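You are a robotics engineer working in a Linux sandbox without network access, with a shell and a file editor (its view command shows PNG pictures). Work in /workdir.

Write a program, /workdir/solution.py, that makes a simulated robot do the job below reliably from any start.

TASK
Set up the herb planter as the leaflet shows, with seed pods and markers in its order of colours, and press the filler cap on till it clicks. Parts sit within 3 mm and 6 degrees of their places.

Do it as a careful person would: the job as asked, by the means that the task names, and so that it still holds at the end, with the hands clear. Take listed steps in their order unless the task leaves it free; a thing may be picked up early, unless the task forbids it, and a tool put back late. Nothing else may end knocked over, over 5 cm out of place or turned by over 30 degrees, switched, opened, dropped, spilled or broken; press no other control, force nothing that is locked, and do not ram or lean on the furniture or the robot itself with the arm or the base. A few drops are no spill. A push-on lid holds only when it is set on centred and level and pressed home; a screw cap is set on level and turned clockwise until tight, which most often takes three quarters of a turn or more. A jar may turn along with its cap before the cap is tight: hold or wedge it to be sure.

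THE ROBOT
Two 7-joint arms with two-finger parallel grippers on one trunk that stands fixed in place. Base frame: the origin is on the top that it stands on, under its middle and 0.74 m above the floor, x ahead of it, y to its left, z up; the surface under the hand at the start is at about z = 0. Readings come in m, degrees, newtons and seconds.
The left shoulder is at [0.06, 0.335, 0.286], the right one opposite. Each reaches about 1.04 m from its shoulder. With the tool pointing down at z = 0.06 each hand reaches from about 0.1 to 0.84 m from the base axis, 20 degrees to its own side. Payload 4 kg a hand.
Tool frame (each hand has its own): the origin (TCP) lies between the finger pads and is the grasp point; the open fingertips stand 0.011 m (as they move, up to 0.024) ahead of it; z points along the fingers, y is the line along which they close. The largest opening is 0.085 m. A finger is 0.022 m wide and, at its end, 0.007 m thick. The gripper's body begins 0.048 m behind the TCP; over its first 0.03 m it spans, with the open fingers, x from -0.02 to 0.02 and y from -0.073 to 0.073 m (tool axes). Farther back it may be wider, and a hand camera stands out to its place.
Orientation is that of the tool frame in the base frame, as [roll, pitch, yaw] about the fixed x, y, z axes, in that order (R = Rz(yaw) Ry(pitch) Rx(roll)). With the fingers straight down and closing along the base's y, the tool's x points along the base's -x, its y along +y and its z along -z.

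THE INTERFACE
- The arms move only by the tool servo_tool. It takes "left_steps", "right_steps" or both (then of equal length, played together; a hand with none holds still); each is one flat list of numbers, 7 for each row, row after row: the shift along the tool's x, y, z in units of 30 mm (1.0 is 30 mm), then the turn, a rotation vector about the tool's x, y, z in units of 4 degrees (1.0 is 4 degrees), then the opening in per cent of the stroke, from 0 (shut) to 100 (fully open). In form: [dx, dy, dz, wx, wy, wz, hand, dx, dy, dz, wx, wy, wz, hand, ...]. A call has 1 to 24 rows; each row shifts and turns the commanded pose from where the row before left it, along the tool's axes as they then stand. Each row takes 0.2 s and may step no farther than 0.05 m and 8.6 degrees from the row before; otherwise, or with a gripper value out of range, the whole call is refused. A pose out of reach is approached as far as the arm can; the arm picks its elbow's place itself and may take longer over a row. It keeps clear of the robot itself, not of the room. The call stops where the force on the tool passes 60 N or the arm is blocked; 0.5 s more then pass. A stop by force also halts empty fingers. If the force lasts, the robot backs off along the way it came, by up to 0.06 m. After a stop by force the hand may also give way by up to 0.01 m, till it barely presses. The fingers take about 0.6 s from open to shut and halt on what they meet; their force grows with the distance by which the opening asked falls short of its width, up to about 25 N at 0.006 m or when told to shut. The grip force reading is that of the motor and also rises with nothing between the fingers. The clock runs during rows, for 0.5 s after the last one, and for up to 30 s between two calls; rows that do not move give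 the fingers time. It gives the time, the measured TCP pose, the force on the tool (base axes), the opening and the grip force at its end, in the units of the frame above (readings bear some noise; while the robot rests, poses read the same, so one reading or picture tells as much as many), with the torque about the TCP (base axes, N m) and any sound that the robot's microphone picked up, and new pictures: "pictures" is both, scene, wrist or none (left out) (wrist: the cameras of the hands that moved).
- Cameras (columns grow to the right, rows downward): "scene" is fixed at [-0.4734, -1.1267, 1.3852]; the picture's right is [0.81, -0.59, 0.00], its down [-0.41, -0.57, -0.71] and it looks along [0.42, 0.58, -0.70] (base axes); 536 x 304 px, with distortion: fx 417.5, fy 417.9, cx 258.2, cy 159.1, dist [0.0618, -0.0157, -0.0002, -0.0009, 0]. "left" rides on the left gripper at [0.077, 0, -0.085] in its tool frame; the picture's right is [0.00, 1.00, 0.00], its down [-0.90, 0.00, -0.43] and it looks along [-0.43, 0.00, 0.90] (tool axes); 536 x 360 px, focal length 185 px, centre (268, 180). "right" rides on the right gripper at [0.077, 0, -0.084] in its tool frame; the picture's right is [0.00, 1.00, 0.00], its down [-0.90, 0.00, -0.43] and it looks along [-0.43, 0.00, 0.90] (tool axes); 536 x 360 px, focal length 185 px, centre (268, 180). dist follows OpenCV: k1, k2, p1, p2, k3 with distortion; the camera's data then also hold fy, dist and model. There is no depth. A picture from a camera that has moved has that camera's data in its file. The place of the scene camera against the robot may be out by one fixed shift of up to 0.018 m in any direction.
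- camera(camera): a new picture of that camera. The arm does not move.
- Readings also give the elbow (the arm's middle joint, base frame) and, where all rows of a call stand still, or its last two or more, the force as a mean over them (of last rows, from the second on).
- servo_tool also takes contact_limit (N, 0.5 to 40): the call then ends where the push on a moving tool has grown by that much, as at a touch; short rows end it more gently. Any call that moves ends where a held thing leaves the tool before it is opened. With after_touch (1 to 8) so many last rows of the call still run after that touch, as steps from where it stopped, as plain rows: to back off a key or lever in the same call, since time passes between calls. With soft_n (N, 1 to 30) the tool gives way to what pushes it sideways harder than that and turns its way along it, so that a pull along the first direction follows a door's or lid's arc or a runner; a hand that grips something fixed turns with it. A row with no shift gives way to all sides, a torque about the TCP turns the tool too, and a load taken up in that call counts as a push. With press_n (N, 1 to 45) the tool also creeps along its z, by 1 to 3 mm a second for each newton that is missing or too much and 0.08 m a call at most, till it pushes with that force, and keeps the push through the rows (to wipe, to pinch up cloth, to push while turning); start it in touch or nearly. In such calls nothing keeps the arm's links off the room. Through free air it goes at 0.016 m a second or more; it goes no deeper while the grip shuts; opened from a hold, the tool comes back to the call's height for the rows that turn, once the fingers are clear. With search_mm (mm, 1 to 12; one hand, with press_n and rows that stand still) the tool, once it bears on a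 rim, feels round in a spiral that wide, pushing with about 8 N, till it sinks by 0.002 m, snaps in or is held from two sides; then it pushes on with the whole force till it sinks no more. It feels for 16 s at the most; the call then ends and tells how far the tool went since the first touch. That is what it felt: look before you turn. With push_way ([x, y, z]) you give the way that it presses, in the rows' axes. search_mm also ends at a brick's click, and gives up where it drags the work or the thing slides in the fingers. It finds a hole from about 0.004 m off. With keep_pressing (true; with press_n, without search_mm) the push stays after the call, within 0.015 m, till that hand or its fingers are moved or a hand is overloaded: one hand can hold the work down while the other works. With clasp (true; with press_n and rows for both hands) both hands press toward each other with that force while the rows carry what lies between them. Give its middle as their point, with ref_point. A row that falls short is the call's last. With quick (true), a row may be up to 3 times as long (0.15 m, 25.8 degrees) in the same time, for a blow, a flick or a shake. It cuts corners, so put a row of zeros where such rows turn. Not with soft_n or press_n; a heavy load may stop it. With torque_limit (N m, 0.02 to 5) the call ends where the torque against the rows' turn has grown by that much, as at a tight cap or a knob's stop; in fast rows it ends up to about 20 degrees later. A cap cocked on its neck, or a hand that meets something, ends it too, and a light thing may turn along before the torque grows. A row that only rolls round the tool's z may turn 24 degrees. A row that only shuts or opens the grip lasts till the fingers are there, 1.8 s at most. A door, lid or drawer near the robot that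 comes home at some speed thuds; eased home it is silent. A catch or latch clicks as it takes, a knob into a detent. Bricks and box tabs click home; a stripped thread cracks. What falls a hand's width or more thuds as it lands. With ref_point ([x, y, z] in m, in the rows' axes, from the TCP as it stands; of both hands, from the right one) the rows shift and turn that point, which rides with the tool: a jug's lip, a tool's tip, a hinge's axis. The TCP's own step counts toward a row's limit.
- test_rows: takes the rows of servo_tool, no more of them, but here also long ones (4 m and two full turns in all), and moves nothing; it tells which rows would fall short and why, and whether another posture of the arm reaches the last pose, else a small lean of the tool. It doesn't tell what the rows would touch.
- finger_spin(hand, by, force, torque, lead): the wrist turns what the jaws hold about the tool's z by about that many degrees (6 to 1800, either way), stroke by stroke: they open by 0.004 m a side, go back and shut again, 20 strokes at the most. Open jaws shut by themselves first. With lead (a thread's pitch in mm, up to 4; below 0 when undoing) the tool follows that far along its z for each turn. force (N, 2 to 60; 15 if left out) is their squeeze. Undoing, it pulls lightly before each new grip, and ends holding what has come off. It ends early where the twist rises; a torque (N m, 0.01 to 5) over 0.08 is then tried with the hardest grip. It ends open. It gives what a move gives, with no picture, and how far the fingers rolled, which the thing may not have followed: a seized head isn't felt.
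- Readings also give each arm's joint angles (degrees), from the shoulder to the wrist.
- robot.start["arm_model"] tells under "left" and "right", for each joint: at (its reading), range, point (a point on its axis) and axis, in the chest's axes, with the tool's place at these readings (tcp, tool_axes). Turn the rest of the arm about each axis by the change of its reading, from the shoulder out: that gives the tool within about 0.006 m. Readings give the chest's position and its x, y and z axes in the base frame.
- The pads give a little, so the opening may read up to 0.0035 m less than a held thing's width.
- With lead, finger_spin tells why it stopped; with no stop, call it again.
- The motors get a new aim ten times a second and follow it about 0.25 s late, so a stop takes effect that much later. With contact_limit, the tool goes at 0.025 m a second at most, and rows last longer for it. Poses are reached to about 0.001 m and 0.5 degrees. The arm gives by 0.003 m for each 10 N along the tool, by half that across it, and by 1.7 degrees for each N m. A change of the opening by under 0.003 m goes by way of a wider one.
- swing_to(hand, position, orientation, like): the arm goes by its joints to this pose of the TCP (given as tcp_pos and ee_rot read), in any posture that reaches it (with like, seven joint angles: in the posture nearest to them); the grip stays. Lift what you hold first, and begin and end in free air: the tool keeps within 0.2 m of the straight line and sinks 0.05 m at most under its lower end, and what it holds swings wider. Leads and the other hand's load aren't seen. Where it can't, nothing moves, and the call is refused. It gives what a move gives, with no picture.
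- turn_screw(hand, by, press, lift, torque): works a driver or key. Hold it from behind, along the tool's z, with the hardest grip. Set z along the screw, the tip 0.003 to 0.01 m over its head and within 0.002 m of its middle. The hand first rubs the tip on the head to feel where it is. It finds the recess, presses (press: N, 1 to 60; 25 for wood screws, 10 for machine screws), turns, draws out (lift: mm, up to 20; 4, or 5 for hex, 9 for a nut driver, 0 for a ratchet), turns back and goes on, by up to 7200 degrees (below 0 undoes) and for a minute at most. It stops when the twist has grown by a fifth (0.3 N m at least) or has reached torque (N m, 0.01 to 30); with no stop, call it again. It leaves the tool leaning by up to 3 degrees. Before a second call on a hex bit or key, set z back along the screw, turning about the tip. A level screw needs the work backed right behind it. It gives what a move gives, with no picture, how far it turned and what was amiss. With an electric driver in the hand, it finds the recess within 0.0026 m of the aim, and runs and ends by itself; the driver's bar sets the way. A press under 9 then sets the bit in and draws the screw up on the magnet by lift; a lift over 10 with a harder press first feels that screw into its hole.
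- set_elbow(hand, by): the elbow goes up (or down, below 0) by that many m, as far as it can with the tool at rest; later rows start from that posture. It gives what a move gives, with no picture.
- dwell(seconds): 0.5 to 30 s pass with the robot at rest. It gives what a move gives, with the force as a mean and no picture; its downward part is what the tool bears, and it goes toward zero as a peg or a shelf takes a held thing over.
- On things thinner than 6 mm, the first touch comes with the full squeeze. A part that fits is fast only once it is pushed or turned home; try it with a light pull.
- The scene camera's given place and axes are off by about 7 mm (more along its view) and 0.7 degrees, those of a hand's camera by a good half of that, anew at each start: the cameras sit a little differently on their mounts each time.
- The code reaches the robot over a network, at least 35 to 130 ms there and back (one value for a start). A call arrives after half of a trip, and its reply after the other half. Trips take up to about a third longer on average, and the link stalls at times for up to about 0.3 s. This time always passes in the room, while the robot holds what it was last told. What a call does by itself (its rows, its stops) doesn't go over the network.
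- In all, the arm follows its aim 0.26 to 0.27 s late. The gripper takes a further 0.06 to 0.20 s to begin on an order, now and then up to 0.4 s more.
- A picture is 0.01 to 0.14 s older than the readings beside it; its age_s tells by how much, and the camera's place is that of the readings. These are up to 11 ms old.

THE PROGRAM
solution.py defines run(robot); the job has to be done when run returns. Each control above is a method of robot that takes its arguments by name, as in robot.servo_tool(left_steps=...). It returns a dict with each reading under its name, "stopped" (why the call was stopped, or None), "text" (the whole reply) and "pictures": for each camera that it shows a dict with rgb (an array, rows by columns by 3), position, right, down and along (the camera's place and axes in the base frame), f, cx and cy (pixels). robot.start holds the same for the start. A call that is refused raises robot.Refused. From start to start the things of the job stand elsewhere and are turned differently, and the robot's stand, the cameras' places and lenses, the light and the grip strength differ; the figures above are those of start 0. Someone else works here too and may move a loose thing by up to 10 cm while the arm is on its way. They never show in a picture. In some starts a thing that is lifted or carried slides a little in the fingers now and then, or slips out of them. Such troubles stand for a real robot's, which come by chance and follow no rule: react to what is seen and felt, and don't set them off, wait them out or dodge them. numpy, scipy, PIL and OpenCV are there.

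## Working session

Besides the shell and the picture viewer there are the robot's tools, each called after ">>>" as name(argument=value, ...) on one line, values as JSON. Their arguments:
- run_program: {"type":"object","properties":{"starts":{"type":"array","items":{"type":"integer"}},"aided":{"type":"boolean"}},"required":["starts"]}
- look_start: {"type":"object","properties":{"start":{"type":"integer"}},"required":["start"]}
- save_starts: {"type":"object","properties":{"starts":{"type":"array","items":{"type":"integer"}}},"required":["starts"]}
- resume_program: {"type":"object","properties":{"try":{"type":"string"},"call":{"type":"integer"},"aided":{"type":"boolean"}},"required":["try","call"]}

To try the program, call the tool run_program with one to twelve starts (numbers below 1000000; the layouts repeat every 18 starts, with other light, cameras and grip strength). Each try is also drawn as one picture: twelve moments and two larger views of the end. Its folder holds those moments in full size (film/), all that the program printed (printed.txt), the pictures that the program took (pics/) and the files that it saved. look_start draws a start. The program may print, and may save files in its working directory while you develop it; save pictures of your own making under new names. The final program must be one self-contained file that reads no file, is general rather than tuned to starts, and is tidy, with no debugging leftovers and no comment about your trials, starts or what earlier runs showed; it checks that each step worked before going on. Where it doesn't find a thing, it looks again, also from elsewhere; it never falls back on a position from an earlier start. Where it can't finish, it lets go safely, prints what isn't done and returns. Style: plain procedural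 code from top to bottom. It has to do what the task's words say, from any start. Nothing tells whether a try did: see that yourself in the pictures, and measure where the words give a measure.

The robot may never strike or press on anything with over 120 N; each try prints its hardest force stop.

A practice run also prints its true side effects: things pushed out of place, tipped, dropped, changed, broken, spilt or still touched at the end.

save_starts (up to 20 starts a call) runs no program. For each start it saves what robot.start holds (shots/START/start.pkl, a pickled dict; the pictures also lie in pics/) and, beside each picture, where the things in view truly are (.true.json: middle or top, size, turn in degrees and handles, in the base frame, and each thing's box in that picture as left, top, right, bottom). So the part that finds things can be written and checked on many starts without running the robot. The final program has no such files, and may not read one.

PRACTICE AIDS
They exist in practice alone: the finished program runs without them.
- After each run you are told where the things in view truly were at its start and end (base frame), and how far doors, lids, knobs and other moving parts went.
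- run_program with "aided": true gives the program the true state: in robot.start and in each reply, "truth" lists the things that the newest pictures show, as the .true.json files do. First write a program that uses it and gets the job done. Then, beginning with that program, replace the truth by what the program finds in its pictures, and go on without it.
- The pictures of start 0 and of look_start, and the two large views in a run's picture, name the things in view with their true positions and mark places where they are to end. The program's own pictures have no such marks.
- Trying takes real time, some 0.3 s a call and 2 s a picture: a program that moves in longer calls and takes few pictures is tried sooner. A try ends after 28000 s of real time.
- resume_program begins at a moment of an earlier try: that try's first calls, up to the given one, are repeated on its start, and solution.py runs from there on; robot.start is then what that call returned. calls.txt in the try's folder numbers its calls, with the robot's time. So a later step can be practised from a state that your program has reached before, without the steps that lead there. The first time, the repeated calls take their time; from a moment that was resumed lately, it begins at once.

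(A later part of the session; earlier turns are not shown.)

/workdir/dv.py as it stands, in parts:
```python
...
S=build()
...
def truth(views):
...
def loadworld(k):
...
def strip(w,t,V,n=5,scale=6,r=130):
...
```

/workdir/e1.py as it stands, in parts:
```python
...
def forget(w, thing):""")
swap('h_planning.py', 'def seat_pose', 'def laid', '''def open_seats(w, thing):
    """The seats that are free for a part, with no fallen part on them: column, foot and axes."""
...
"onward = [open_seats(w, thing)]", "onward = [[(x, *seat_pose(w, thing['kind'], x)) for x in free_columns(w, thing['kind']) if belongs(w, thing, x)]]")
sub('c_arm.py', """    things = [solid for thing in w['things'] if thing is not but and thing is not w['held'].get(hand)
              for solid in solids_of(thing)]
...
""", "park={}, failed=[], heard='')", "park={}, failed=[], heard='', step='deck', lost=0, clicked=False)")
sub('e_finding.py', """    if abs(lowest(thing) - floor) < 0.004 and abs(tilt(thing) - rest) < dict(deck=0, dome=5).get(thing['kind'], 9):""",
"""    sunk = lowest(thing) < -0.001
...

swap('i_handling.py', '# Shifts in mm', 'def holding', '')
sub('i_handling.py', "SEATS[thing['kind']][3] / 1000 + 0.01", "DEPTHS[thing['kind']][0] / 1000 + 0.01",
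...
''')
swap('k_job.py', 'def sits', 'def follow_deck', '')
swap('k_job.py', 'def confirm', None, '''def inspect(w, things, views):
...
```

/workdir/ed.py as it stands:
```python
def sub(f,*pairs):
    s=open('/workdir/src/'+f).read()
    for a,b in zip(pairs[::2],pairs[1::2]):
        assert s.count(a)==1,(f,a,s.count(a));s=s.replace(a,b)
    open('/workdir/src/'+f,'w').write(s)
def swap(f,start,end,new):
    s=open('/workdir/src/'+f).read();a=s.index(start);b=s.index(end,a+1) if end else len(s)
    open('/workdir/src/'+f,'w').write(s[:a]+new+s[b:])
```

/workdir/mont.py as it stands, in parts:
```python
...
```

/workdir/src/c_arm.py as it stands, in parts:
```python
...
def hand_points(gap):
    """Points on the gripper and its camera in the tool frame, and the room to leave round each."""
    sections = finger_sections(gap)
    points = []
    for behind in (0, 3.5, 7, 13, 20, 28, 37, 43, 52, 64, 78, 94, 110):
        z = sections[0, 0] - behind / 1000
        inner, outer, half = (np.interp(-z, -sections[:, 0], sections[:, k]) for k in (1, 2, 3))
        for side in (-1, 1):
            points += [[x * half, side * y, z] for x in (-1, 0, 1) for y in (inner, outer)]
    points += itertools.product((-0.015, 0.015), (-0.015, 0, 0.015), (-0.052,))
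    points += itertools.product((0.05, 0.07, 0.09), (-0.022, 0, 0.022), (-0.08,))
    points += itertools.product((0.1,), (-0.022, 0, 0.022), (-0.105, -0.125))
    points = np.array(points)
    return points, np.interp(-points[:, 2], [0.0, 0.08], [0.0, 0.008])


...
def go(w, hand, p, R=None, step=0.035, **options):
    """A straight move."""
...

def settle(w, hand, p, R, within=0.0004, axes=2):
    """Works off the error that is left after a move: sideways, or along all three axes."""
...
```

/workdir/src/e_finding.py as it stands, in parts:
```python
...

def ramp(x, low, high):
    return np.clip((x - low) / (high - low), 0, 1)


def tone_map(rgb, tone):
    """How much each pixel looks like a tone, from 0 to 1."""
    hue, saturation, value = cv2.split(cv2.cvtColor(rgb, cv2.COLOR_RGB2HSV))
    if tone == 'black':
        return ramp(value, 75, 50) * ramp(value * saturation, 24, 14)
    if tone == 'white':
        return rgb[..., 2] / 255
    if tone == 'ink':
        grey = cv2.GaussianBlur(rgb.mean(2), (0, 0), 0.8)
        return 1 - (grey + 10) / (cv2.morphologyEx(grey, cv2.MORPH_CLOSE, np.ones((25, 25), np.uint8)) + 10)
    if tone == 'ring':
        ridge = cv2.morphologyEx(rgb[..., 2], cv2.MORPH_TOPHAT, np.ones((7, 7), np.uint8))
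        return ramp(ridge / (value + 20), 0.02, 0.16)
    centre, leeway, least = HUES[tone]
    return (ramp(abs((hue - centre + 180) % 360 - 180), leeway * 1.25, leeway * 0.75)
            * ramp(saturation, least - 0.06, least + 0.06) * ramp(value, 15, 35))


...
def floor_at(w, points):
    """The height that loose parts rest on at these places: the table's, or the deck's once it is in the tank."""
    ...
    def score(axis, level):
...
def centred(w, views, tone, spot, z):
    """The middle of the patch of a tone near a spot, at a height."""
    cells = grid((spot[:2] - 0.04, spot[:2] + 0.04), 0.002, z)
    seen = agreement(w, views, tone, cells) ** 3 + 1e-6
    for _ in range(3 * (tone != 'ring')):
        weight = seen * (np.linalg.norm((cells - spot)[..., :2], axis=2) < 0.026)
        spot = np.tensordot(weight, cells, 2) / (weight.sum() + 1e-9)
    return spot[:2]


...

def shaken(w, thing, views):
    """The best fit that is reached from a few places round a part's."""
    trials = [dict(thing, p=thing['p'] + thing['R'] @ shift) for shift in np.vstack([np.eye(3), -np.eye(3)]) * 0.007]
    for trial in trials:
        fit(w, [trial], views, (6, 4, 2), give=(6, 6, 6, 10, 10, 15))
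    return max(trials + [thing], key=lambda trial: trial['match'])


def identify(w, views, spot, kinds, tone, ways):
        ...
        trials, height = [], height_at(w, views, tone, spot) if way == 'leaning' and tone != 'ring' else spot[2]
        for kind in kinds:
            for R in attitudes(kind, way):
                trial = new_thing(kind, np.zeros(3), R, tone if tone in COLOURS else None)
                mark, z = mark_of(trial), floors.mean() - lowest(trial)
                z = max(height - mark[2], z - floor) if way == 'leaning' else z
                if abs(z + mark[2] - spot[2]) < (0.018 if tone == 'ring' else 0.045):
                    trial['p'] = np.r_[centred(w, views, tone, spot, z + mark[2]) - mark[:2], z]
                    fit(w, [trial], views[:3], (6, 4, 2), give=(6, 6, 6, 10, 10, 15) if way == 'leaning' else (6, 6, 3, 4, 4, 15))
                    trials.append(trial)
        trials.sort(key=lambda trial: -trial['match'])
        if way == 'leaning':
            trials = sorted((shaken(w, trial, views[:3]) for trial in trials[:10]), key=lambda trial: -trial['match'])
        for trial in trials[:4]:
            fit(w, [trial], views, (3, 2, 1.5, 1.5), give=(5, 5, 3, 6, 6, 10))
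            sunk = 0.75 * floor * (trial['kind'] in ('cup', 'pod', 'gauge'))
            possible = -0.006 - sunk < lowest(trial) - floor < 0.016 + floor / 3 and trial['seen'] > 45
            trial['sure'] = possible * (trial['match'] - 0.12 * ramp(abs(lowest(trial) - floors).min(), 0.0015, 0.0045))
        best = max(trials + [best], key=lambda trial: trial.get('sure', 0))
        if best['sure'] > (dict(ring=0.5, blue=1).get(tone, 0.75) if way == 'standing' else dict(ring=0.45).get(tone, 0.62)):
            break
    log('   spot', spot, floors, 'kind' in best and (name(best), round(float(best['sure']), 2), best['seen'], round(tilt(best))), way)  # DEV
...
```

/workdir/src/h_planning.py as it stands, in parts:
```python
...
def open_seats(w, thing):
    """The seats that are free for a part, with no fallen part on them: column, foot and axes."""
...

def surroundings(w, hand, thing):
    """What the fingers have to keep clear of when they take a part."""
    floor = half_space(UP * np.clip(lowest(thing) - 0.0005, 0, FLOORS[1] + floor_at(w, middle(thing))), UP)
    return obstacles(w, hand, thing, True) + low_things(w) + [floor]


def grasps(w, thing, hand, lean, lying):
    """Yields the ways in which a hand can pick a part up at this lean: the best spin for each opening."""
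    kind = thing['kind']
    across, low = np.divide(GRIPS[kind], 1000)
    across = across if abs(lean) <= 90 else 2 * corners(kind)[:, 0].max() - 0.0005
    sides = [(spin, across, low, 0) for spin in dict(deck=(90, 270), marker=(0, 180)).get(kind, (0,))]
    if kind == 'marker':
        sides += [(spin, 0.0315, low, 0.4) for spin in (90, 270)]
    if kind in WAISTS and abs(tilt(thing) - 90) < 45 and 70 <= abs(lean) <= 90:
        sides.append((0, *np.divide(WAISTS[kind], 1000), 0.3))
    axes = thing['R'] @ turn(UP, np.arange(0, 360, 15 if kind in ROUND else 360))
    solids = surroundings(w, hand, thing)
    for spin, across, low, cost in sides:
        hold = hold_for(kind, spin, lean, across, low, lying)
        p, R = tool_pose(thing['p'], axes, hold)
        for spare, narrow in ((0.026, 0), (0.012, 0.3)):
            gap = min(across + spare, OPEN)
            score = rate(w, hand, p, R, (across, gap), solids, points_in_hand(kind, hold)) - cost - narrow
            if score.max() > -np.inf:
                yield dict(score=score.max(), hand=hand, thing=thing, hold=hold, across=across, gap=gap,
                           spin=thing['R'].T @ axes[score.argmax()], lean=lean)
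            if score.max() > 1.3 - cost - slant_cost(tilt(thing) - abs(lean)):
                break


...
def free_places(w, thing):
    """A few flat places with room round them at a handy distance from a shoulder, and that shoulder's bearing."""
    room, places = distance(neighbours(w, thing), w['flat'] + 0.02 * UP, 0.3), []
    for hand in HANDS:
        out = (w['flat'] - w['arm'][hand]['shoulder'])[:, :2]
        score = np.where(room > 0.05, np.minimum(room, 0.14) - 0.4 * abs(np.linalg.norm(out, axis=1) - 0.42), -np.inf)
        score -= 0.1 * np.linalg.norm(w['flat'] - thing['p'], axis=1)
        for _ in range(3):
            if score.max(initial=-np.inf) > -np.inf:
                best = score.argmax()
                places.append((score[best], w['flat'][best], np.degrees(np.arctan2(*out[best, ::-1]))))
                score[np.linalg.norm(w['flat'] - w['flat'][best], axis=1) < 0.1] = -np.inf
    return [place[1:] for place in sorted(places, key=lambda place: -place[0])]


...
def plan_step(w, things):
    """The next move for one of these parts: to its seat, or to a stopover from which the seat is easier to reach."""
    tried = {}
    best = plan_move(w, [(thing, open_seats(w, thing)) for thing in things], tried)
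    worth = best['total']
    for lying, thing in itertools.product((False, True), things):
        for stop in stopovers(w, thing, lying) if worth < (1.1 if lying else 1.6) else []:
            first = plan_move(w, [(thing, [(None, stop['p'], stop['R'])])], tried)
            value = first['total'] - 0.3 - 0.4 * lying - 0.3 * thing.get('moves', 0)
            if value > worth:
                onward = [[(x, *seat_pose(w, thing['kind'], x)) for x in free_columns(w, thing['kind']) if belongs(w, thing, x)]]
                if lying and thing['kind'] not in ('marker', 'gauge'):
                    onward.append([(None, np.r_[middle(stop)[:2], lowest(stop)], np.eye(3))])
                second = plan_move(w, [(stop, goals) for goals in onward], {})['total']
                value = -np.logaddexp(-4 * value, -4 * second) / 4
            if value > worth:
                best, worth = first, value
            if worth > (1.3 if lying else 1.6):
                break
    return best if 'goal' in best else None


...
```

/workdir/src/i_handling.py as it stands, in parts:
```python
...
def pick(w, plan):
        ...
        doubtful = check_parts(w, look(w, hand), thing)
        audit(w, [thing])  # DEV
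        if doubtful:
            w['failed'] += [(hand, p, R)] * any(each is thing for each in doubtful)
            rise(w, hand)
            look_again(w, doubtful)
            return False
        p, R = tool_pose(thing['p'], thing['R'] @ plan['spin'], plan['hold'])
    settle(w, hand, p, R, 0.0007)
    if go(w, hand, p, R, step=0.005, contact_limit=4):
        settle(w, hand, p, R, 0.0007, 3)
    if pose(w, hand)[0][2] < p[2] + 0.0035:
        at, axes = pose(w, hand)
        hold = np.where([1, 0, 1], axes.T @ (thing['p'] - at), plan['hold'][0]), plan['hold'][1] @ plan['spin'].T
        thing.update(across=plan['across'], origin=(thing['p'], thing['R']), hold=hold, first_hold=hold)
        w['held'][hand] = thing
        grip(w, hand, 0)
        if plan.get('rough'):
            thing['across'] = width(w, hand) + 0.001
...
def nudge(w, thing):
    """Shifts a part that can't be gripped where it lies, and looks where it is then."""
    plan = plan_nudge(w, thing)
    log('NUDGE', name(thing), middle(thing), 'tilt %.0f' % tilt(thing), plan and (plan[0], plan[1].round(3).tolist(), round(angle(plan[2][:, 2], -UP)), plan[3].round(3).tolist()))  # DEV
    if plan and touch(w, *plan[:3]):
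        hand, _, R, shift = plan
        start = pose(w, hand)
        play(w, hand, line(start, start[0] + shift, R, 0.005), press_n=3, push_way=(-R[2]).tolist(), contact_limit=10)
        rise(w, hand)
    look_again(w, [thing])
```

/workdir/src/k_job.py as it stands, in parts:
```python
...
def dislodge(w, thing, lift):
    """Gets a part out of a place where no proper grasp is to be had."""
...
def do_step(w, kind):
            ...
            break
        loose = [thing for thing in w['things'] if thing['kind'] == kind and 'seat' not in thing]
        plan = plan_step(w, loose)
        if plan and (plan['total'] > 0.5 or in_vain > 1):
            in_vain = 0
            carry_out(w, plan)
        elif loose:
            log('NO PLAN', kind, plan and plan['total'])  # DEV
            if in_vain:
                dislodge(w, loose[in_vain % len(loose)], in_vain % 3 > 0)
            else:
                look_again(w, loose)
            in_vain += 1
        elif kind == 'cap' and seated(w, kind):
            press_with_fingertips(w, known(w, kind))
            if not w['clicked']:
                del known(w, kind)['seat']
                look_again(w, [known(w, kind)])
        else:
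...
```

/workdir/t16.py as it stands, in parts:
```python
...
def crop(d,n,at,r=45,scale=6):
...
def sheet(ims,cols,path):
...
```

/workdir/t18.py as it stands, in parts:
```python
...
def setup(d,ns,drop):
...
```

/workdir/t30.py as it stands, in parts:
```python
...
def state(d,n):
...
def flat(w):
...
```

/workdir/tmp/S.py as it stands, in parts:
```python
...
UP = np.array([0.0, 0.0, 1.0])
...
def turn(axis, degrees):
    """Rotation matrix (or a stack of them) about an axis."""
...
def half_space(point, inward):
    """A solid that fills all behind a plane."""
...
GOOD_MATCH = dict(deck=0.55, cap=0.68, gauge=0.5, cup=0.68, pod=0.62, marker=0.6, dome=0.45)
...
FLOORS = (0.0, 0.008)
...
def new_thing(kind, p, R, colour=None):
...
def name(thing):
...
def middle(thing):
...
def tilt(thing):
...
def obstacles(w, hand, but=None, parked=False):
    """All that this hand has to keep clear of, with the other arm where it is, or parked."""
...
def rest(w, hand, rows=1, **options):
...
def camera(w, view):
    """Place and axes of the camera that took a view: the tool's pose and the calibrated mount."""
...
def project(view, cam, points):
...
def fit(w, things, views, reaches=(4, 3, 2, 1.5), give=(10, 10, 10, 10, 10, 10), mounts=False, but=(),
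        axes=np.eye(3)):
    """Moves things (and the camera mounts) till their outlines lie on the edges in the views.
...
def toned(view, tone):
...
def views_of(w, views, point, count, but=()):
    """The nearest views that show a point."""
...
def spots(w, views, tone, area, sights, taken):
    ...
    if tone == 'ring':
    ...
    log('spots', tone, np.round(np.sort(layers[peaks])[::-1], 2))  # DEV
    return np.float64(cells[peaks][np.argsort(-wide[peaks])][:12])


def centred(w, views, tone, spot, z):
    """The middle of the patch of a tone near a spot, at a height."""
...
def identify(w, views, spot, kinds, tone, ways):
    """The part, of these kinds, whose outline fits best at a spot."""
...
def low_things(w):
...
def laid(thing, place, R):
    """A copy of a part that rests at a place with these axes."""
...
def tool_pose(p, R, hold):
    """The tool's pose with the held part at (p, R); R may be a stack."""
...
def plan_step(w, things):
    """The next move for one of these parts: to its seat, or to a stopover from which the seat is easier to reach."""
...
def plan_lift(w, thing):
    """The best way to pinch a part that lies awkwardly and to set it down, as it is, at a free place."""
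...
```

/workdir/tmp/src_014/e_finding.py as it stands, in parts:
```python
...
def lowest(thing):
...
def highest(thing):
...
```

```bash
cd /workdir && python - <<'E'
from t16 import *
d='019_start43'
a=[crop(d,n,[.33,-.19,.08],60,6) for n in (116,118,123,154)]
d='019_start48'
a+=[crop(d,n,[.335,-.09,.07],60,6) for n in (146,161)]
d='019_start45'
a+=[crop(d,n,[.336,-.016,.08],60,6) for n in (110,111)]
d='019_start36'
a+=[crop(d,n,[.465,.455,.02],60,6) for n in (102,103,104,105)]
sheet(a,4,'tmp/a.png')
E
grep -v '^   test\|^   \.' runs/019_start36/printed.txt | sed -n '/pic 102$/,/pic 125$/p' | grep -v pic | sed 's/  */ /g; s/np.float64//g' | cut -c1-200 | head -40
```

```text
survey 4 views 3 need 0.0
 refit cup 3 match 0.51 253 [-2.1 2.1 -0.8] tilt 80
GONE cup [0.463 0.4381 0.0139]
survey 49 views 6 need 0.0342
spots black [0.69]
 spot [0.473 0.4831 0.008 ] [0.] ('cup', 0.33, 349, 158) leaning
 AUDIT deck [-0.1 0. 0.1] tilt 0/0; green pod [ 0. -0.2 -0. ] tilt 0/0; green marker [-0. 0.1 -0.9] tilt 0/0; purple pod [0. 0. 0.] tilt 0/0; purple marker [-0.3 0.1 -0.9] tilt 0/0; yellow pod [-0.1 -
survey 124 views 10 need 0.0536
spots black [0.7 0.4 0.3]
 spot [0.473 0.4831 0.008 ] [0.] ('cup', 0.33, 366, 157) leaning
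 spot [0.333 0.0681 0.1028] [0.0648] ('cup', 0.4, 64, 77) leaning
 spot [0.6905 0.1831 0.02 ] [0.] ('cup', 0.36, 65, 83) leaning
 AUDIT deck [-0.1 0. 0.1] tilt 0/0; green pod [ 0. -0.2 -0. ] tilt 0/0; green marker [-0. 0.1 -0.9] tilt 0/0; purple pod [0. 0. 0.] tilt 0/0; purple marker [-0.3 0.1 -0.9] tilt 0/0; yellow pod [-0.1 -
survey 412 views 22 need 0.2749
spots black [0.69 0.5 0.4 0.36 0.34 0.34 0.33 0.32 0.29 0.29 0.28 0.27 0.27]
 spot [0.4745 0.4807 0.008 ] [0.] ('cup', 0.33, 366, 158) leaning
 spot [-0.088 0.5482 0.008 ] [0.] ('cup', 0.0, 18, 59) leaning
 spot [ 0.3745 -0.6543 0.062 ] [0. 0.008] ('cup', 0.11, 145, 79) leaning
 spot [0.6895 0.1732 0.008 ] [0.] ('cup', 0.35, 69, 52) leaning
 spot [-0.0155 0.2032 0.062 ] [0.] ('cup', 0.13, 194, 76) leaning
 spot [ 0.3195 -0.1268 0.0728] [0.0648] ('cup', 0.25, 91, 117) leaning
 spot [0.327 0.0632 0.1028] [0.0648] ('cup', 0.34, 127, 147) leaning
 spot [-0.013 -0.0793 0.062 ] [0.] ('cup', 0.22, 74, 78) leaning
 spot [ 0.6895 -0.1593 0.008 ] [0.] ('cup', 0.0, 21, 58) leaning
 spot [ 0.2795 -0.1893 0.02 ] [0. 0.008] ('cup', 0.41, 107, 150) leaning
 spot [0.3445 0.0057 0.1268] [0.0648] ('cup', 0.27, 160, 79) leaning
 spot [ 0.277 -0.0193 0.1268] [0.0648] ('cup', 0.29, 153, 75) leaning
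 AUDIT deck [-0.1 0. 0.1] tilt 0/0; green pod [ 0. -0.2 -0. ] tilt 0/0; green marker [-0. 0.1 -0.9] tilt 0/0; purple pod [0. 0. 0.] tilt 0/0; purple marker [-0.3 0.1 -0.9] tilt 0/0; yellow pod [-0.1 -
```

View /workdir/tmp/a.png

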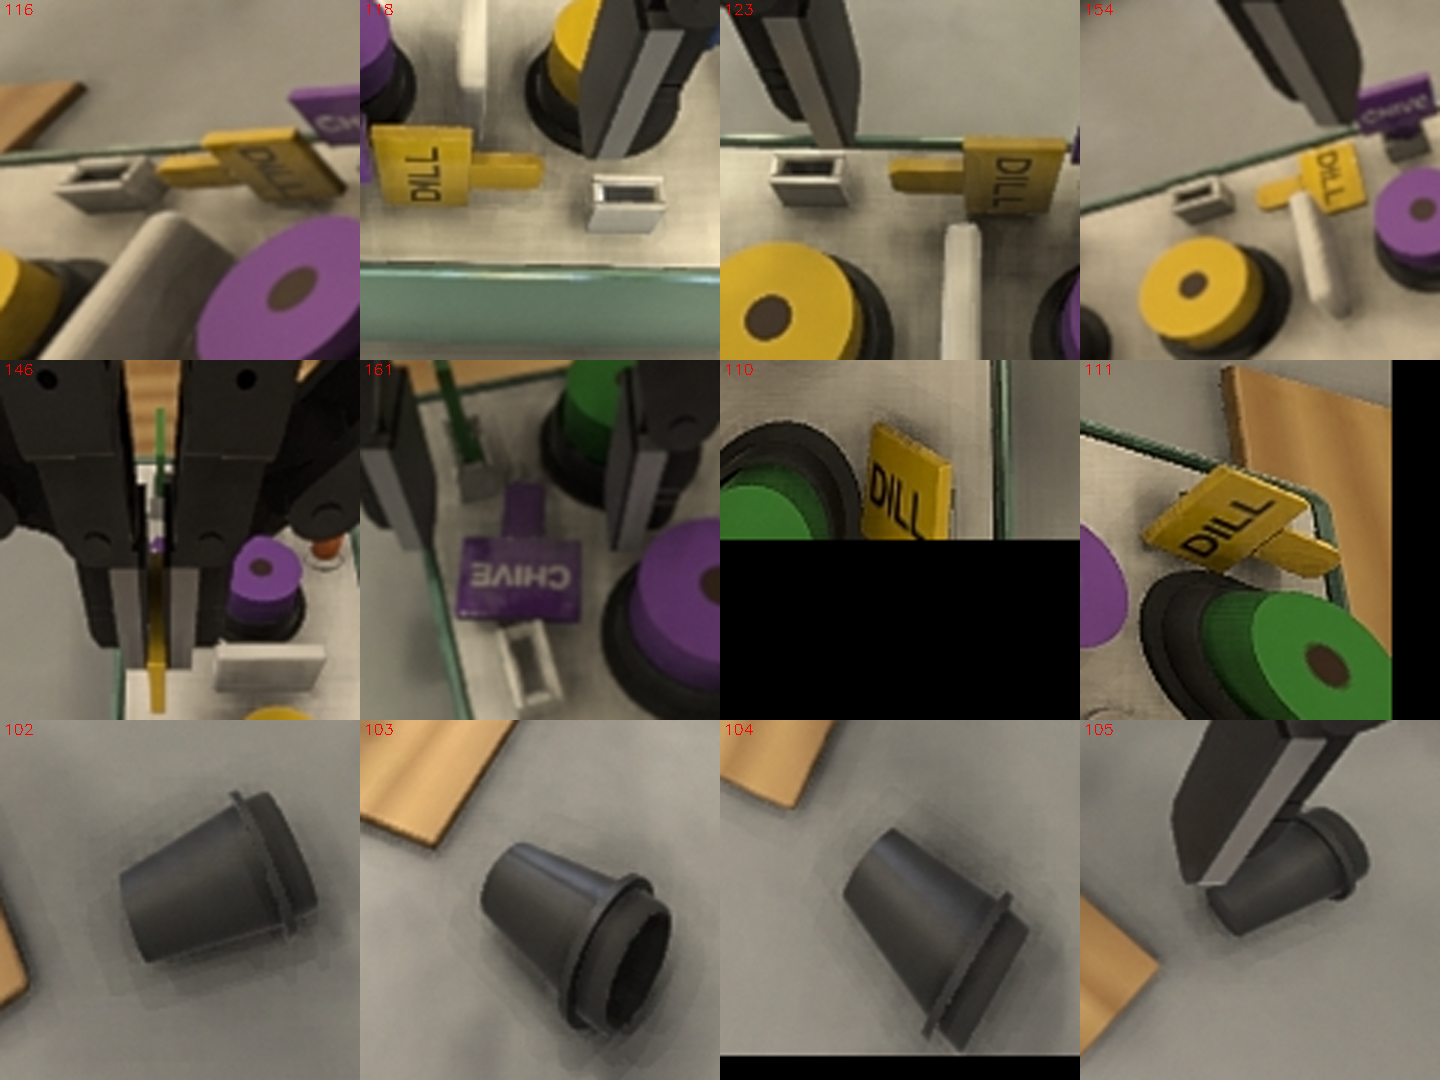

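```bash
cd /workdir && cat > t33.py <<'E'
from t18 import *
from t16 import sheet
w,V=setup('019_start36',list(range(102,108)),np.array([.465,.45,.02]))
print([(t['centre'],t['tilt'],t['yaw']) for v in V for t in v['truth'] if t['name']=='pod cup' and t['centre'][1]>.3])
ims=[]
for v in V[:4]:
    c=np.int32(S.project(v,S.camera(w,v),np.array([.465,.46,.02])));g=v['rgb'].max(2)
    print(np.median(g[::4,::4]),np.percentile(g[max(c[1]-12,0):c[1]+12,max(c[0]-12,0):c[0]+12],[10,50,90]))
    ims.append(np.dstack([S.toned(v,'black')]*3));ims.append(v['rgb'][...,::-1])
sheet([cv2.resize(i,None,fx=.7,fy=.7) for i in ims],4,'tmp/a.png')
for sp in ([.473,.483,.008],[.468,.469,.02]):
    t=S.identify(w,V,np.array(sp),['cup'],'black',('lying',));print(t and (S.middle(t),S.tilt(t),t['match']))
E
OMP_NUM_THREADS=1 python t33.py 2>&1 | cut -c1-300
```

```text
[([0.468, 0.469, 0.02], 78, 126.0), ([0.468, 0.469, 0.02], 78, 126.0), ([0.468, 0.469, 0.02], 78, 126.0), ([0.468, 0.469, 0.02], 78, 126.0), ([0.468, 0.469, 0.02], 78, 126.0), ([0.468, 0.469, 0.02], 78, 126.0)]
149.0 [44.5 60.  74. ]
155.0 [50. 72. 94.]
150.0 [54. 75. 84.]
145.0 [47.  57.  80.5]
   spot [0.473 0.483 0.008] [0.] ('cup', 0.15, 381, 79) lying
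None
   spot [0.468 0.469 0.02 ] [0.] ('cup', 0.28, 395, 80) lying
None
```

View /workdir/tmp/a.png

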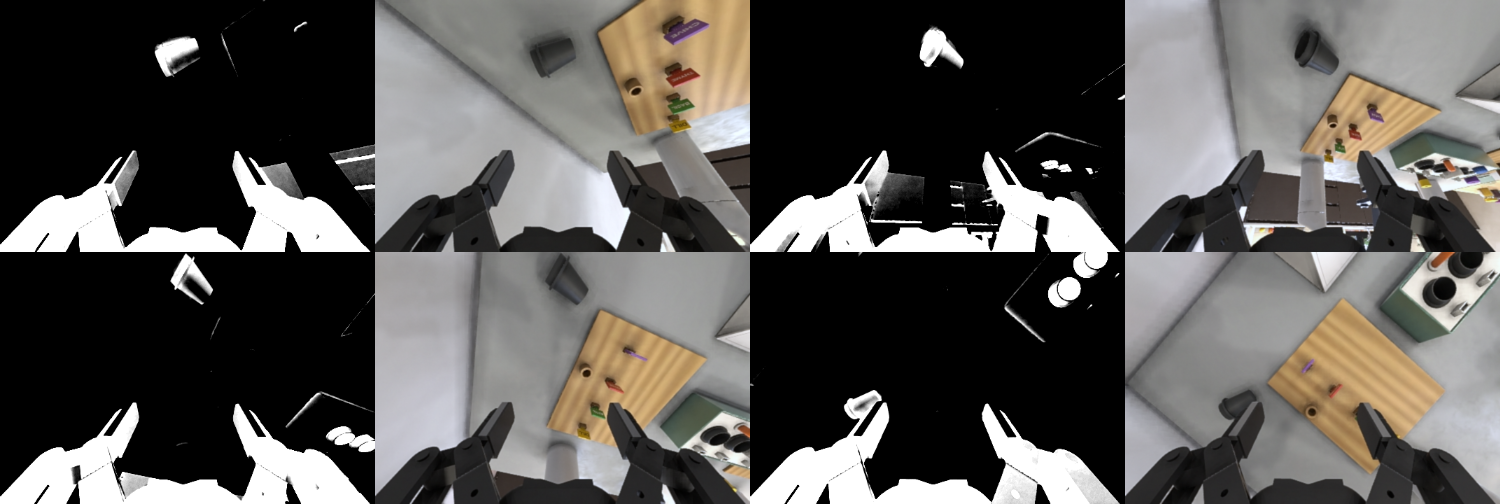

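```bash
cd /workdir && cat > t34.py <<'E'
from t18 import *
from t16 import sheet
w,V=setup('019_start36',list(range(102,108)),np.array([.465,.45,.02]))
c=np.array([.468,.469,.0]);res=[]
for yaw in range(0,360,10):
    t=S.laid(S.new_thing('cup',np.zeros(3),np.eye(3)),c,S.turn(S.UP,yaw)@S.turn([1,0,0],78));S.fit(w,[t],V[:3],(6,4,2),give=(6,6,3,4,4,15));m=t['match'];S.fit(w,[t],V,(3,2,1.5,1.5),give=(5,5,3,6,6,10));res.append((round(t['match'],2),round(m,2),yaw,t))
res.sort(key=lambda r:-r[0]);print([r[:3] for r in res[:8]]);t=res[0][3];print(S.middle(t),S.tilt(t),t['p'],S.centred(w,V,'black',np.array([.473,.483,.008]),.02))
sheet(strip(w,t,V,4,6,180),4,'tmp/a.png')
E
OMP_NUM_THREADS=1 python t34.py 2>&1 | sed 's/np.float64//g' | cut -c1-400
```

```text
[((0.88), (0.53), 150), ((0.88), (0.86), 160), ((0.88), (0.86), 170), ((0.79), (0.4), 180), ((0.4), (0.32), 140), ((0.4), (0.37), 340), ((0.38), (0.29), 0), ((0.37), (0.35), 10)]
[0.4678 0.4686 0.0195] 78.80415774708867 [0.4596 0.4406 0.0137] [0.4776 0.4831]
```

View /workdir/tmp/a.png

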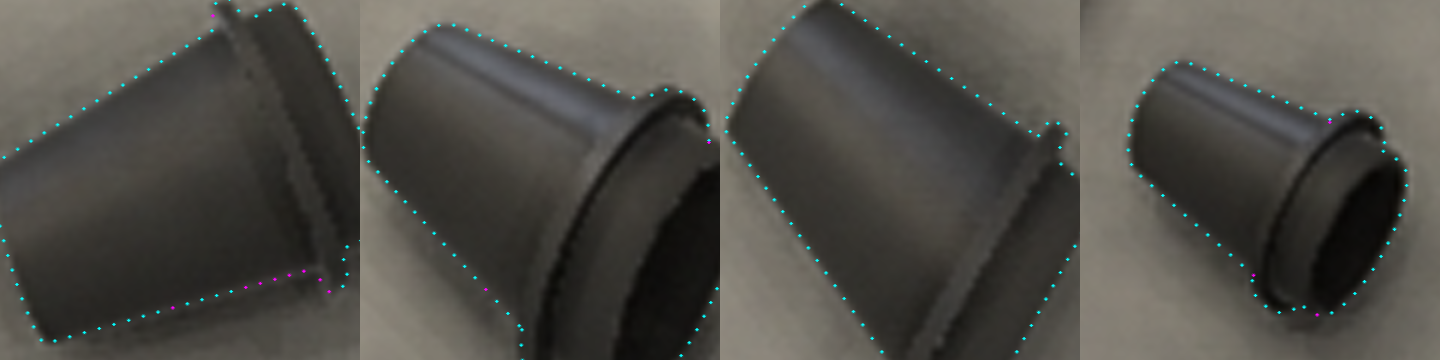

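```bash
cd /workdir && rm -rf tmp/src_019 && cp -r src tmp/src_019 && cat > e9.py <<'E'
from ed import *
sub('e_finding.py',"""        return ramp(value, 75, 50) * ramp(value * saturation, 24, 14)
""","""        usual = np.clip(np.median(value[::4, ::4]), 110, 150)
        return ramp(value / usual, 0.66, 0.45) * ramp(value * saturation, 24, 14)
""","(np.linalg.norm((cells - spot)[..., :2], axis=2) < 0.026)","(np.linalg.norm((cells - spot)[..., :2], axis=2) < (0.033 if tone == 'black' else 0.026))",
"""        if way == 'leaning':
            trials = sorted((shaken(w, trial, views[:3]) for trial in trials[:10]), key=lambda trial: -trial['match'])
""","""        if trials and (way == 'leaning' or way == 'lying' and trials[0]['match'] < 0.55):
            trials = [shaken(w, trial, views[:3]) for trial in trials[:10 if way == 'leaning' else 4]]
            trials.sort(key=lambda trial: -trial['match'])
""")
sub('c_arm.py',"""        for side in (-1, 1):
            points += [[x * half, side * y, z] for x in (-1, 0, 1) for y in (inner, outer)]
""","""        along, across = (7, 4) if behind in (0, 7) else (3, 2)
        for side in (-1, 1):
            points += itertools.product(np.linspace(-half, half, along), side * np.linspace(inner, outer, across), [z])
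""")
sub('i_handling.py',"""    settle(w, hand, p, R, 0.0007)
    if go(w, hand, p, R, step=0.005, contact_limit=4):
""","""    if highest(thing) - lowest(thing) < 0.01:
        # The pads would ride over so flat a part unless their tips graze what it lies on.
        p[2] = lowest(thing) - 0.0005 - (hand_points(plan['across'])[0] @ R[2]).min()
    settle(w, hand, p, R, 0.0007)
    if go(w, hand, p, R, step=0.005, contact_limit=4):
""","contact_limit=10)","contact_limit=6)")
sub('h_planning.py','''    """A few flat places with room round them at a handy distance from a shoulder, and that shoulder's bearing."""''',
'''    """A few spots just over flat, roomy places at a handy distance from a shoulder, and that shoulder's bearing."""''',
"places.append((score[best], w['flat'][best], np.degrees(","places.append((score[best], w['flat'][best] + 0.002 * UP, np.degrees(",
"""    for lying, thing in itertools.product((False, True), things):
""","""    movable = [thing for thing in things if open_seats(w, thing) or floor_at(w, middle(thing))]
    for lying, thing in itertools.product((False, True), movable):
""")
sub('k_job.py',"""            if in_vain:
                dislodge(w, loose[in_vain % len(loose)], in_vain % 3 > 0)
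""","""            if in_vain:
                stuck = [thing for thing in loose if open_seats(w, thing) or floor_at(w, middle(thing))] or loose
                dislodge(w, stuck[in_vain % len(stuck)], in_vain % 3 > 0)
""")
E
python e9.py; cat t22.py | head -30; (OMP_NUM_THREADS=1 python t33.py 2>&1 | tail -4 | cut -c1-300) ; (OMP_NUM_THREADS=1 timeout 500 python -u t6.py 0 2 4 6 8 2>&1 | grep -v 'spot\|bounds' | cut -c1-400 > tmp/o1.txt &  OMP_NUM_THREADS=1 timeout 500 python -u t6.py 9 10 11 12 13 2>&1 | grep -v 'spot\|bounds' | cut -c1-400 > tmp/o2.txt; wait; cat tmp/o1.txt tmp/o2.txt)
```

```text
from t18 import *
for d,ns,spot in [('016_start30',range(131,137),[.3277,-.1458,.0848]),('016_start30',range(158,168),[.33,-.123,.095]),('014_start0',range(110,115),[.277,-.131,.09])]:
    spot=np.array(spot);w,V=setup(d,list(ns),spot);V=[v for v in V if v['gap']>0.07];print(d,ns,S.missing(w));n=len(w['things']);t0=time.time()
    S.find_parts(w,V,(spot[:2]-0.15,spot[:2]+0.15))
    print('->',[(S.name(t),np.round(S.middle(t),4).tolist(),round(S.tilt(t)),round(float(t['match']),2)) for t in w['things'][n:]],round(time.time()-t0));print('   truth',[(t['name'],t['centre'],t['tilt']) for t in V[-1]['truth'] or [] if np.linalg.norm(t['centre']-spot)<0.04])
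   spot [0.473 0.483 0.008] [0.] ('cup', 0.88, 391, 79) lying
(array([0.4679, 0.4685, 0.0201]), 77.99993996557278, np.float64(0.8801090105065292))
   spot [0.468 0.469 0.02 ] [0.] ('cup', 0.88, 392, 79) lying
(array([0.4679, 0.4685, 0.02  ]), 77.99993291608371, np.float64(0.8805315955904578))
0 t 1 9 [ 0.376  0.632 -0.632] med 0.6 missing [] low [('yellow marker', 0.65)] []
2 t 1 13 [ 0.377  0.632 -0.632] med 0.8 missing [] low [('yellow marker', 0.69), ('gauge', 0.68), ('dome', 0.57), ('dome', 0.54)] [('dome', [0.36, -0.615, 0.025], 13, [-0.9, 0.8, 2.6], 10)]
4 t 1 13 [ 0.377  0.632 -0.632] med 0.9 missing [] low [('yellow marker', 0.66), ('dome', 0.61), ('dome', 0.6), ('dome', 0.53)] [('green marker', [0.301, 0.192, 0.03], 0, [-1.7, -1.3, 0.8], 5)]
6 t 1 14 [ 0.373  0.632 -0.632] med 0.5 missing [] low [('yellow marker', 0.68), ('dome', 0.69), ('dome', 0.63), ('dome', 0.56)] []
8 t 1 14 [ 0.377  0.632 -0.632] med 0.8 missing [] low [('yellow marker', 0.65), ('dome', 0.57), ('dome', 0.49)] [('dome', [0.653, -0.603, 0.02], 0, [-1.1, 0.8, 3.5], 1)]
9 t 1 11 [ 0.378  0.632 -0.632] med 0.5 missing [] low [('yellow marker', 0.69), ('dome', 0.64), ('dome', 0.62), ('dome', 0.61), ('dome', 0.6)] []
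10 t 1 16 [ 0.377  0.632 -0.636] med 0.8 missing [('marker', 'yellow'), ('cup', None)] low [('green marker', 0.66), ('yellow pod', 0.63), ('red marker', 0.69), ('gauge', 0.62), ('cup', 0.64), ('dome', 0.68), ('dome', 0.66), ('dome', 0.63), ('dome', 0.6)] [('cup', [0.332, 0.041, 0.038], 0, [-161.6, -5.5, -18.0], 78), ('yellow marker', [0.262, 0.571, 0.03], 0, [104.6, -342.3, 3.2], 0), ('red marker'
11 t 1 12 [ 0.378  0.632 -0.632] med 0.6 missing [] low [('yellow marker', 0.67), ('gauge', 0.68), ('dome', 0.58), ('dome', 0.55)] [('dome', [0.609, -0.56, 0.02], 0, [-1.5, 0.5, 3.2], 3)]
12 t 1 14 [ 0.378  0.632 -0.636] med 0.8 missing [] low [('yellow marker', 0.65), ('cup', 0.67), ('dome', 0.66), ('dome', 0.63), ('dome', 0.6)] []
13 t 1 12 [ 0.376  0.632 -0.636] med 1.0 missing [] low [('yellow marker', 0.63), ('gauge', 0.56), ('dome', 0.65), ('dome', 0.63)] [('cup', [0.273, -0.221, 0.038], 0, [0.4, -0.1, -2.8], 1)]
```

```bash
cd /workdir && cat > t35.py <<'E'
from t30 import *
for d,n in (('018_start33',210),('018_start33',217),('019_start43',116),('019_start43',140),('019_start43',156),('019_start48',149),('019_start48',157),('019_start48',159),('019_start48',167),('019_start45',135),('019_start36',90)):
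    w=state(d,n);flat(w)
    L=[t for t in w['things'] if t['kind']==w['step'] and 'seat' not in t and S.tilt(t)>20 and (S.floor_at(w,S.middle(t)) or t['kind']=='cup')];t=L[-1];t0=time.time()
    a=S.plan_step(w,[t]);p=S.plan_lift(w,t)
    print(d,n,S.name(t),S.middle(t),t['R'][2].round(2),'%.0f s'%(time.time()-t0),a and round(a['total'],1),p and (round(p['total'],2),p['hand'],round(p['across'],4),S.tool_pose(t['p'],t['R'],p['hold'])[0],S.tool_pose(t['p'],t['R'],p['hold'])[1][:,1].round(2)))
E
OMP_NUM_THREADS=1 python t35.py 2>&1 | sed 's/np.float64//g;s/array//g' | cut -c1-220 > tmp/o1.txt &
cd /workdir; OMP_NUM_THREADS=1 python -u t6.py 10 | grep -A8 'spots black' | cut -c1-200; wait; cat tmp/o1.txt
```

```text
spots black [0.85 0.85 0.82 0.8  0.38 0.31 0.26]
   spot [0.334  0.0476 0.038 ] [0.    0.008] ('cup', 0.47, 266, 12) lying
   spot [ 0.104  -0.0074  0.038 ] [0.] ('cup', 0.84, 267, 0) standing
   spot [ 0.624  -0.0399  0.038 ] [0.] ('cup', 0.64, 243, 2) lying
   spot [0.164  0.0376 0.008 ] [0.] ('cup', 0.85, 267, 78) lying
   spot [ 0.379  -0.4074  0.062 ] [0.    0.008] ('cup', 0.11, 289, 4) lying
   spot [0.429  0.3026 0.008 ] [0.] ('cup', 0.54, 59, 74) lying
   spot [0.429  0.2301 0.008 ] [0.] ('cup', 0.43, 60, 80) lying
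spots ring [0.57 0.56 0.5  0.34 0.18 0.17 0.17 0.17 0.17 0.17 0.17 0.17 0.17 0.17 0.16 0.16 0.16 0.16 0.16 0.15 0.15 0.15 0.15 0.15 0.15 0.15 0.15 0.14 0.14 0.14]
018_start33 210 yellow marker [ 0.2952 -0.0851  0.0794] [-0.87  0.5  -0.  ] 1 s None ((1.22), 'left', (0.0236), ([ 0.2952, -0.0746,  0.1148]), ([-0.,  1.,  0.]))
018_start33 217 yellow marker [ 0.2932 -0.0789  0.0783] [-0.79  0.62  0.  ] 1 s None ((1.73), 'left', (0.0442), ([ 0.2877, -0.0765,  0.0916]), ([ 0.26,  0.97, -0.  ]))
019_start43 116 yellow marker [ 0.3305 -0.17    0.0805] [-1.    0.01 -0.  ] 1 s None ((1.37), 'left', (0.0035), ([ 0.3307, -0.17  ,  0.1173]), ([-1.,  0.,  0.]))
Traceback (most recent call last):
  File "/workdir/t35.py", line 4, in <module>
    L=[t for t in w['things'] if t['kind']==w['step'] and 'seat' not in t and S.tilt(t)>20 and (S.floor_at(w,S.middle(t)) or t['kind']=='cup')];t=L[-1];t0=time.time()
                                                                                                                                                  ~^^^^
IndexError: list index out of range
```

```bash
cd /workdir && cat > t36.py <<'E'
from dv import *
# cups only: how far the starting guess is from the truth, for several tone limits
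import itertools
orig=S.tone_map
def variant(hi,lo):
    def f(rgb,tone):
        if tone!='black':return orig(rgb,tone)
        hue,sat,val=cv2.split(cv2.cvtColor(rgb,cv2.COLOR_RGB2HSV));u=np.clip(np.median(val[::4,::4]),110,150)
        return (S.ramp(val,75,50) if hi is None else S.ramp(val/u,hi,lo))*S.ramp(val*sat,24,14)
    return f
from t18 import setup
cases=[]
for k in (0,4,9,10,12,13):
    w=loadworld(k);w['things']=[t for t in w['things'] if t['kind']!='cup'];cases.append((k,w,w['views'],[t['c'] for t in truth(w['views']) if t['kind']=='cup']))
w,V=setup('019_start36',list(range(102,108)),np.array([.465,.45,.02]));cases.append((36,w,V,[np.array([.468,.469,.02])]))
for hi,lo in ((None,None),(.6,.42),(.66,.45),(.72,.55)):
    S.tone_map=variant(hi,lo);out=[]
    for k,w,V,C in cases:
        for v in V:v.pop('black',None)
        out.append([int(1000*np.linalg.norm(S.centred(w,S.views_of(w,V,c,6),'black',c,c[2])-c[:2])) for c in C])
    print(hi,lo,out)
E
OMP_NUM_THREADS=1 python t36.py 2>&1 | tail -8
python - <<'E'
import re
s=open('/workdir/t35.py').read().replace(";t=L[-1];t0","\n    if not L:continue\n    t=L[-1];t0");open('/workdir/t35.py','w').write(s)
E
OMP_NUM_THREADS=1 python t35.py 2>&1 | sed 's/np.float64//g;s/array//g' | cut -c1-220 | tail -8
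```

```text
None None [[1, 3, 1, 1], [2, 2, 3, 2], [2, 3, 2, 1], [6, 5, 4, 3], [1, 1, 0, 13], [3, 1, 1, 5], [13]]
0.6 0.42 [[1, 3, 1, 1], [1, 2, 3, 1], [1, 3, 2, 1], [3, 5, 6, 4], [1, 1, 0, 13], [3, 2, 1, 5], [10]]
0.66 0.45 [[1, 3, 1, 1], [1, 2, 3, 1], [2, 4, 2, 1], [2, 4, 7, 4], [1, 1, 0, 13], [3, 2, 1, 5], [9]]
0.72 0.55 [[1, 4, 1, 1], [1, 2, 3, 1], [2, 3, 1, 1], [3, 4, 10, 5], [1, 1, 0, 12], [3, 4, 1, 5], [8]]
019_start43 116 yellow marker [ 0.3305 -0.17    0.0805] [-1.    0.01 -0.  ] 1 s None ((1.37), 'left', (0.0035), ([ 0.3307, -0.17  ,  0.1173]), ([-1.,  0.,  0.]))
019_start43 156 yellow marker [ 0.3318 -0.1742  0.0671] [-0.03  1.   -0.  ] 1 s None None
019_start48 149 purple marker [ 0.3378 -0.0979  0.0668] [0.01 1.   0.  ] 1 s None None
019_start48 157 purple marker [ 0.3339 -0.0939  0.0678] [0.07 1.   0.  ] 1 s None None
019_start48 159 purple marker [ 0.3325 -0.0923  0.0676] [0.05 1.   0.  ] 1 s None None
019_start48 167 purple marker [ 0.3286 -0.0897  0.0669] [0.01 1.   0.  ] 1 s None None
019_start45 135 yellow marker [ 0.3354 -0.0157  0.0782] [-0.74  0.66  0.09] 1 s -0.9 ((2.15), 'left', (0.0429), ([ 0.3354, -0.0157,  0.1   ]), ([ 0.,  1., -0.]))
019_start36 90 cup [ 0.3979 -0.1577  0.0231] [-0.09  0.96  0.26] 1 s None ((2.05), 'left', (0.0684), ([ 0.3979, -0.1584,  0.0456]), ([-0.,  1.,  0.]))
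```

```bash
cd /workdir && cat > e10.py <<'E'
from ed import *
sub('e_finding.py',"ramp(value / usual, 0.66, 0.45)","ramp(value / usual, 0.62, 0.44)",
"""        if trials and (way == 'leaning' or way == 'lying' and trials[0]['match'] < 0.55):
            trials = [shaken(w, trial, views[:3]) for trial in trials[:10 if way == 'leaning' else 4]]
""","""        if trials and (way == 'leaning' or trials[0]['match'] < GOOD_MATCH[trials[0]['kind']]):
            trials = [shaken(w, trial, views[:3], way) for trial in trials[:10 if way == 'leaning' else 4]]
""","def shaken(w, thing, views):","def shaken(w, thing, views, way):",
"""        fit(w, [trial], views, (6, 4, 2), give=(6, 6, 6, 10, 10, 15))
""","""        fit(w, [trial], views, (6, 4, 2), give=LEEWAY[way])
""","give=(6, 6, 6, 10, 10, 15) if way == 'leaning' else (6, 6, 3, 4, 4, 15))","give=LEEWAY[way])",
"""

def ramp(""","""# How far (mm and degrees) a first guess may be off, for each way in which a loose part can rest.
LEEWAY = dict(standing=(6, 6, 3, 4, 4, 15), lying=(6, 6, 3, 4, 4, 15), leaning=(6, 6, 6, 10, 10, 15))


def ramp(""")
swap('h_planning.py',"def surroundings(","def grasps(",'''def surroundings(w, hand, thing):
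    """What the fingers have to keep clear of when they take a part; they can slide over a very low step."""
    floor = np.clip(lowest(thing) - 0.0005, 0, FLOORS[1] + floor_at(w, middle(thing)))
    return [half_space(UP * floor, UP)] + [
        (centre, axes, half, radius) for centre, axes, half, radius in obstacles(w, hand, thing, True) + low_things(w)
        if centre[2] + abs(axes[2]) @ (half + [radius, radius, 0]) > floor + 0.0025]


''')
E
python e10.py; sed -n 1,12p src/e_finding.py; OMP_NUM_THREADS=1 python t35.py 2>&1 | sed 's/np.float64//g;s/array//g' | cut -c1-220 | tail -8 > tmp/o1.txt & 
cd /workdir; sleep 2; OMP_NUM_THREADS=1 python -u t6.py 10 12 0 5 7 14 | grep -v 'spot\|bounds' | cut -c1-600; wait; cat tmp/o1.txt
```

```text
# ---------------------------------------------------------------- finding things

TABLE = (np.array([-0.12, -0.9]), np.array([0.82, 0.9]))
# Hue, its leeway and the least saturation of each colour.
HUES = dict(red=(2, 13, 0.45), orange=(22, 9, 0.68), yellow=(50, 10, 0.62), green=(102, 33, 0.42),
            blue=(217, 20, 0.42), purple=(283, 30, 0.32), tank=(140, 55, 0.12), wood=(30, 16, 0.25))
# How far (mm and degrees) a first guess may be off, for each way in which a loose part can rest.
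LEEWAY = dict(standing=(6, 6, 3, 4, 4, 15), lying=(6, 6, 3, 4, 4, 15), leaning=(6, 6, 6, 10, 10, 15))


def ramp(x, low, high):
    return np.clip((x - low) / (high - low), 0, 1)
10 t 1 18 [ 0.377  0.632 -0.636] med 0.8 missing [('marker', 'yellow')] low [('green marker', 0.66), ('yellow pod', 0.63), ('red marker', 0.69), ('gauge', 0.62), ('cup', 0.63), ('dome', 0.68), ('dome', 0.66), ('dome', 0.63), ('dome', 0.6)] [('yellow marker', [0.262, 0.571, 0.03], 0, [104.6, -342.3, 3.2], 0), ('red marker', [0.402, 0.571, 0.03], 0, [-1.1, -1.2, 2.5], 5)]
12 t 1 12 [ 0.378  0.632 -0.636] med 0.8 missing [] low [('yellow marker', 0.65), ('dome', 0.66), ('dome', 0.63), ('dome', 0.6)] []
0 t 1 9 [ 0.376  0.632 -0.632] med 0.6 missing [] low [('yellow marker', 0.65)] []
5 t 1 13 [ 0.378  0.632 -0.636] med 0.7 missing [] low [('green pod', 0.69), ('yellow marker', 0.67), ('gauge', 0.65), ('dome', 0.68), ('dome', 0.62)] []
7 t 1 14 [ 0.374  0.632 -0.632] med 0.7 missing [] low [('yellow pod', 0.69), ('yellow marker', 0.61), ('gauge', 0.69), ('dome', 0.61), ('dome', 0.6), ('dome', 0.58)] []
14 t 1 11 [ 0.378  0.632 -0.636] med 0.8 missing [] low [('gauge', 0.66), ('dome', 0.68), ('dome', 0.68), ('dome', 0.61), ('dome', 0.51)] []
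019_start43 116 yellow marker [ 0.3305 -0.17    0.0805] [-1.    0.01 -0.  ] 1 s None ((1.37), 'left', (0.0035), ([ 0.3307, -0.17  ,  0.1173]), ([-1.,  0.,  0.]))
019_start43 156 yellow marker [ 0.3318 -0.1742  0.0671] [-0.03  1.   -0.  ] 1 s None ((0.88), 'left', (0.0271), ([ 0.3262, -0.1852,  0.0899]), ([-0.97,  0.26,  0.  ]))
019_start48 149 purple marker [ 0.3378 -0.0979  0.0668] [0.01 1.   0.  ] 1 s None None
019_start48 157 purple marker [ 0.3339 -0.0939  0.0678] [0.07 1.   0.  ] 1 s None None
019_start48 159 purple marker [ 0.3325 -0.0923  0.0676] [0.05 1.   0.  ] 1 s None None
019_start48 167 purple marker [ 0.3286 -0.0897  0.0669] [0.01 1.   0.  ] 8 s 2.0 ((1.22), 'left', (0.0311), ([ 0.3286, -0.0897,  0.0894]), ([-0.97,  0.26,  0.  ]))
019_start45 135 yellow marker [ 0.3354 -0.0157  0.0782] [-0.74  0.66  0.09] 1 s -0.9 ((2.22), 'left', (0.044), ([ 0.3354, -0.0162,  0.0928]), ([ 0.,  1., -0.]))
019_start36 90 cup [ 0.3979 -0.1577  0.0231] [-0.09  0.96  0.26] 1 s None ((2.05), 'left', (0.0684), ([ 0.3979, -0.1584,  0.0456]), ([-0.,  1.,  0.]))
```

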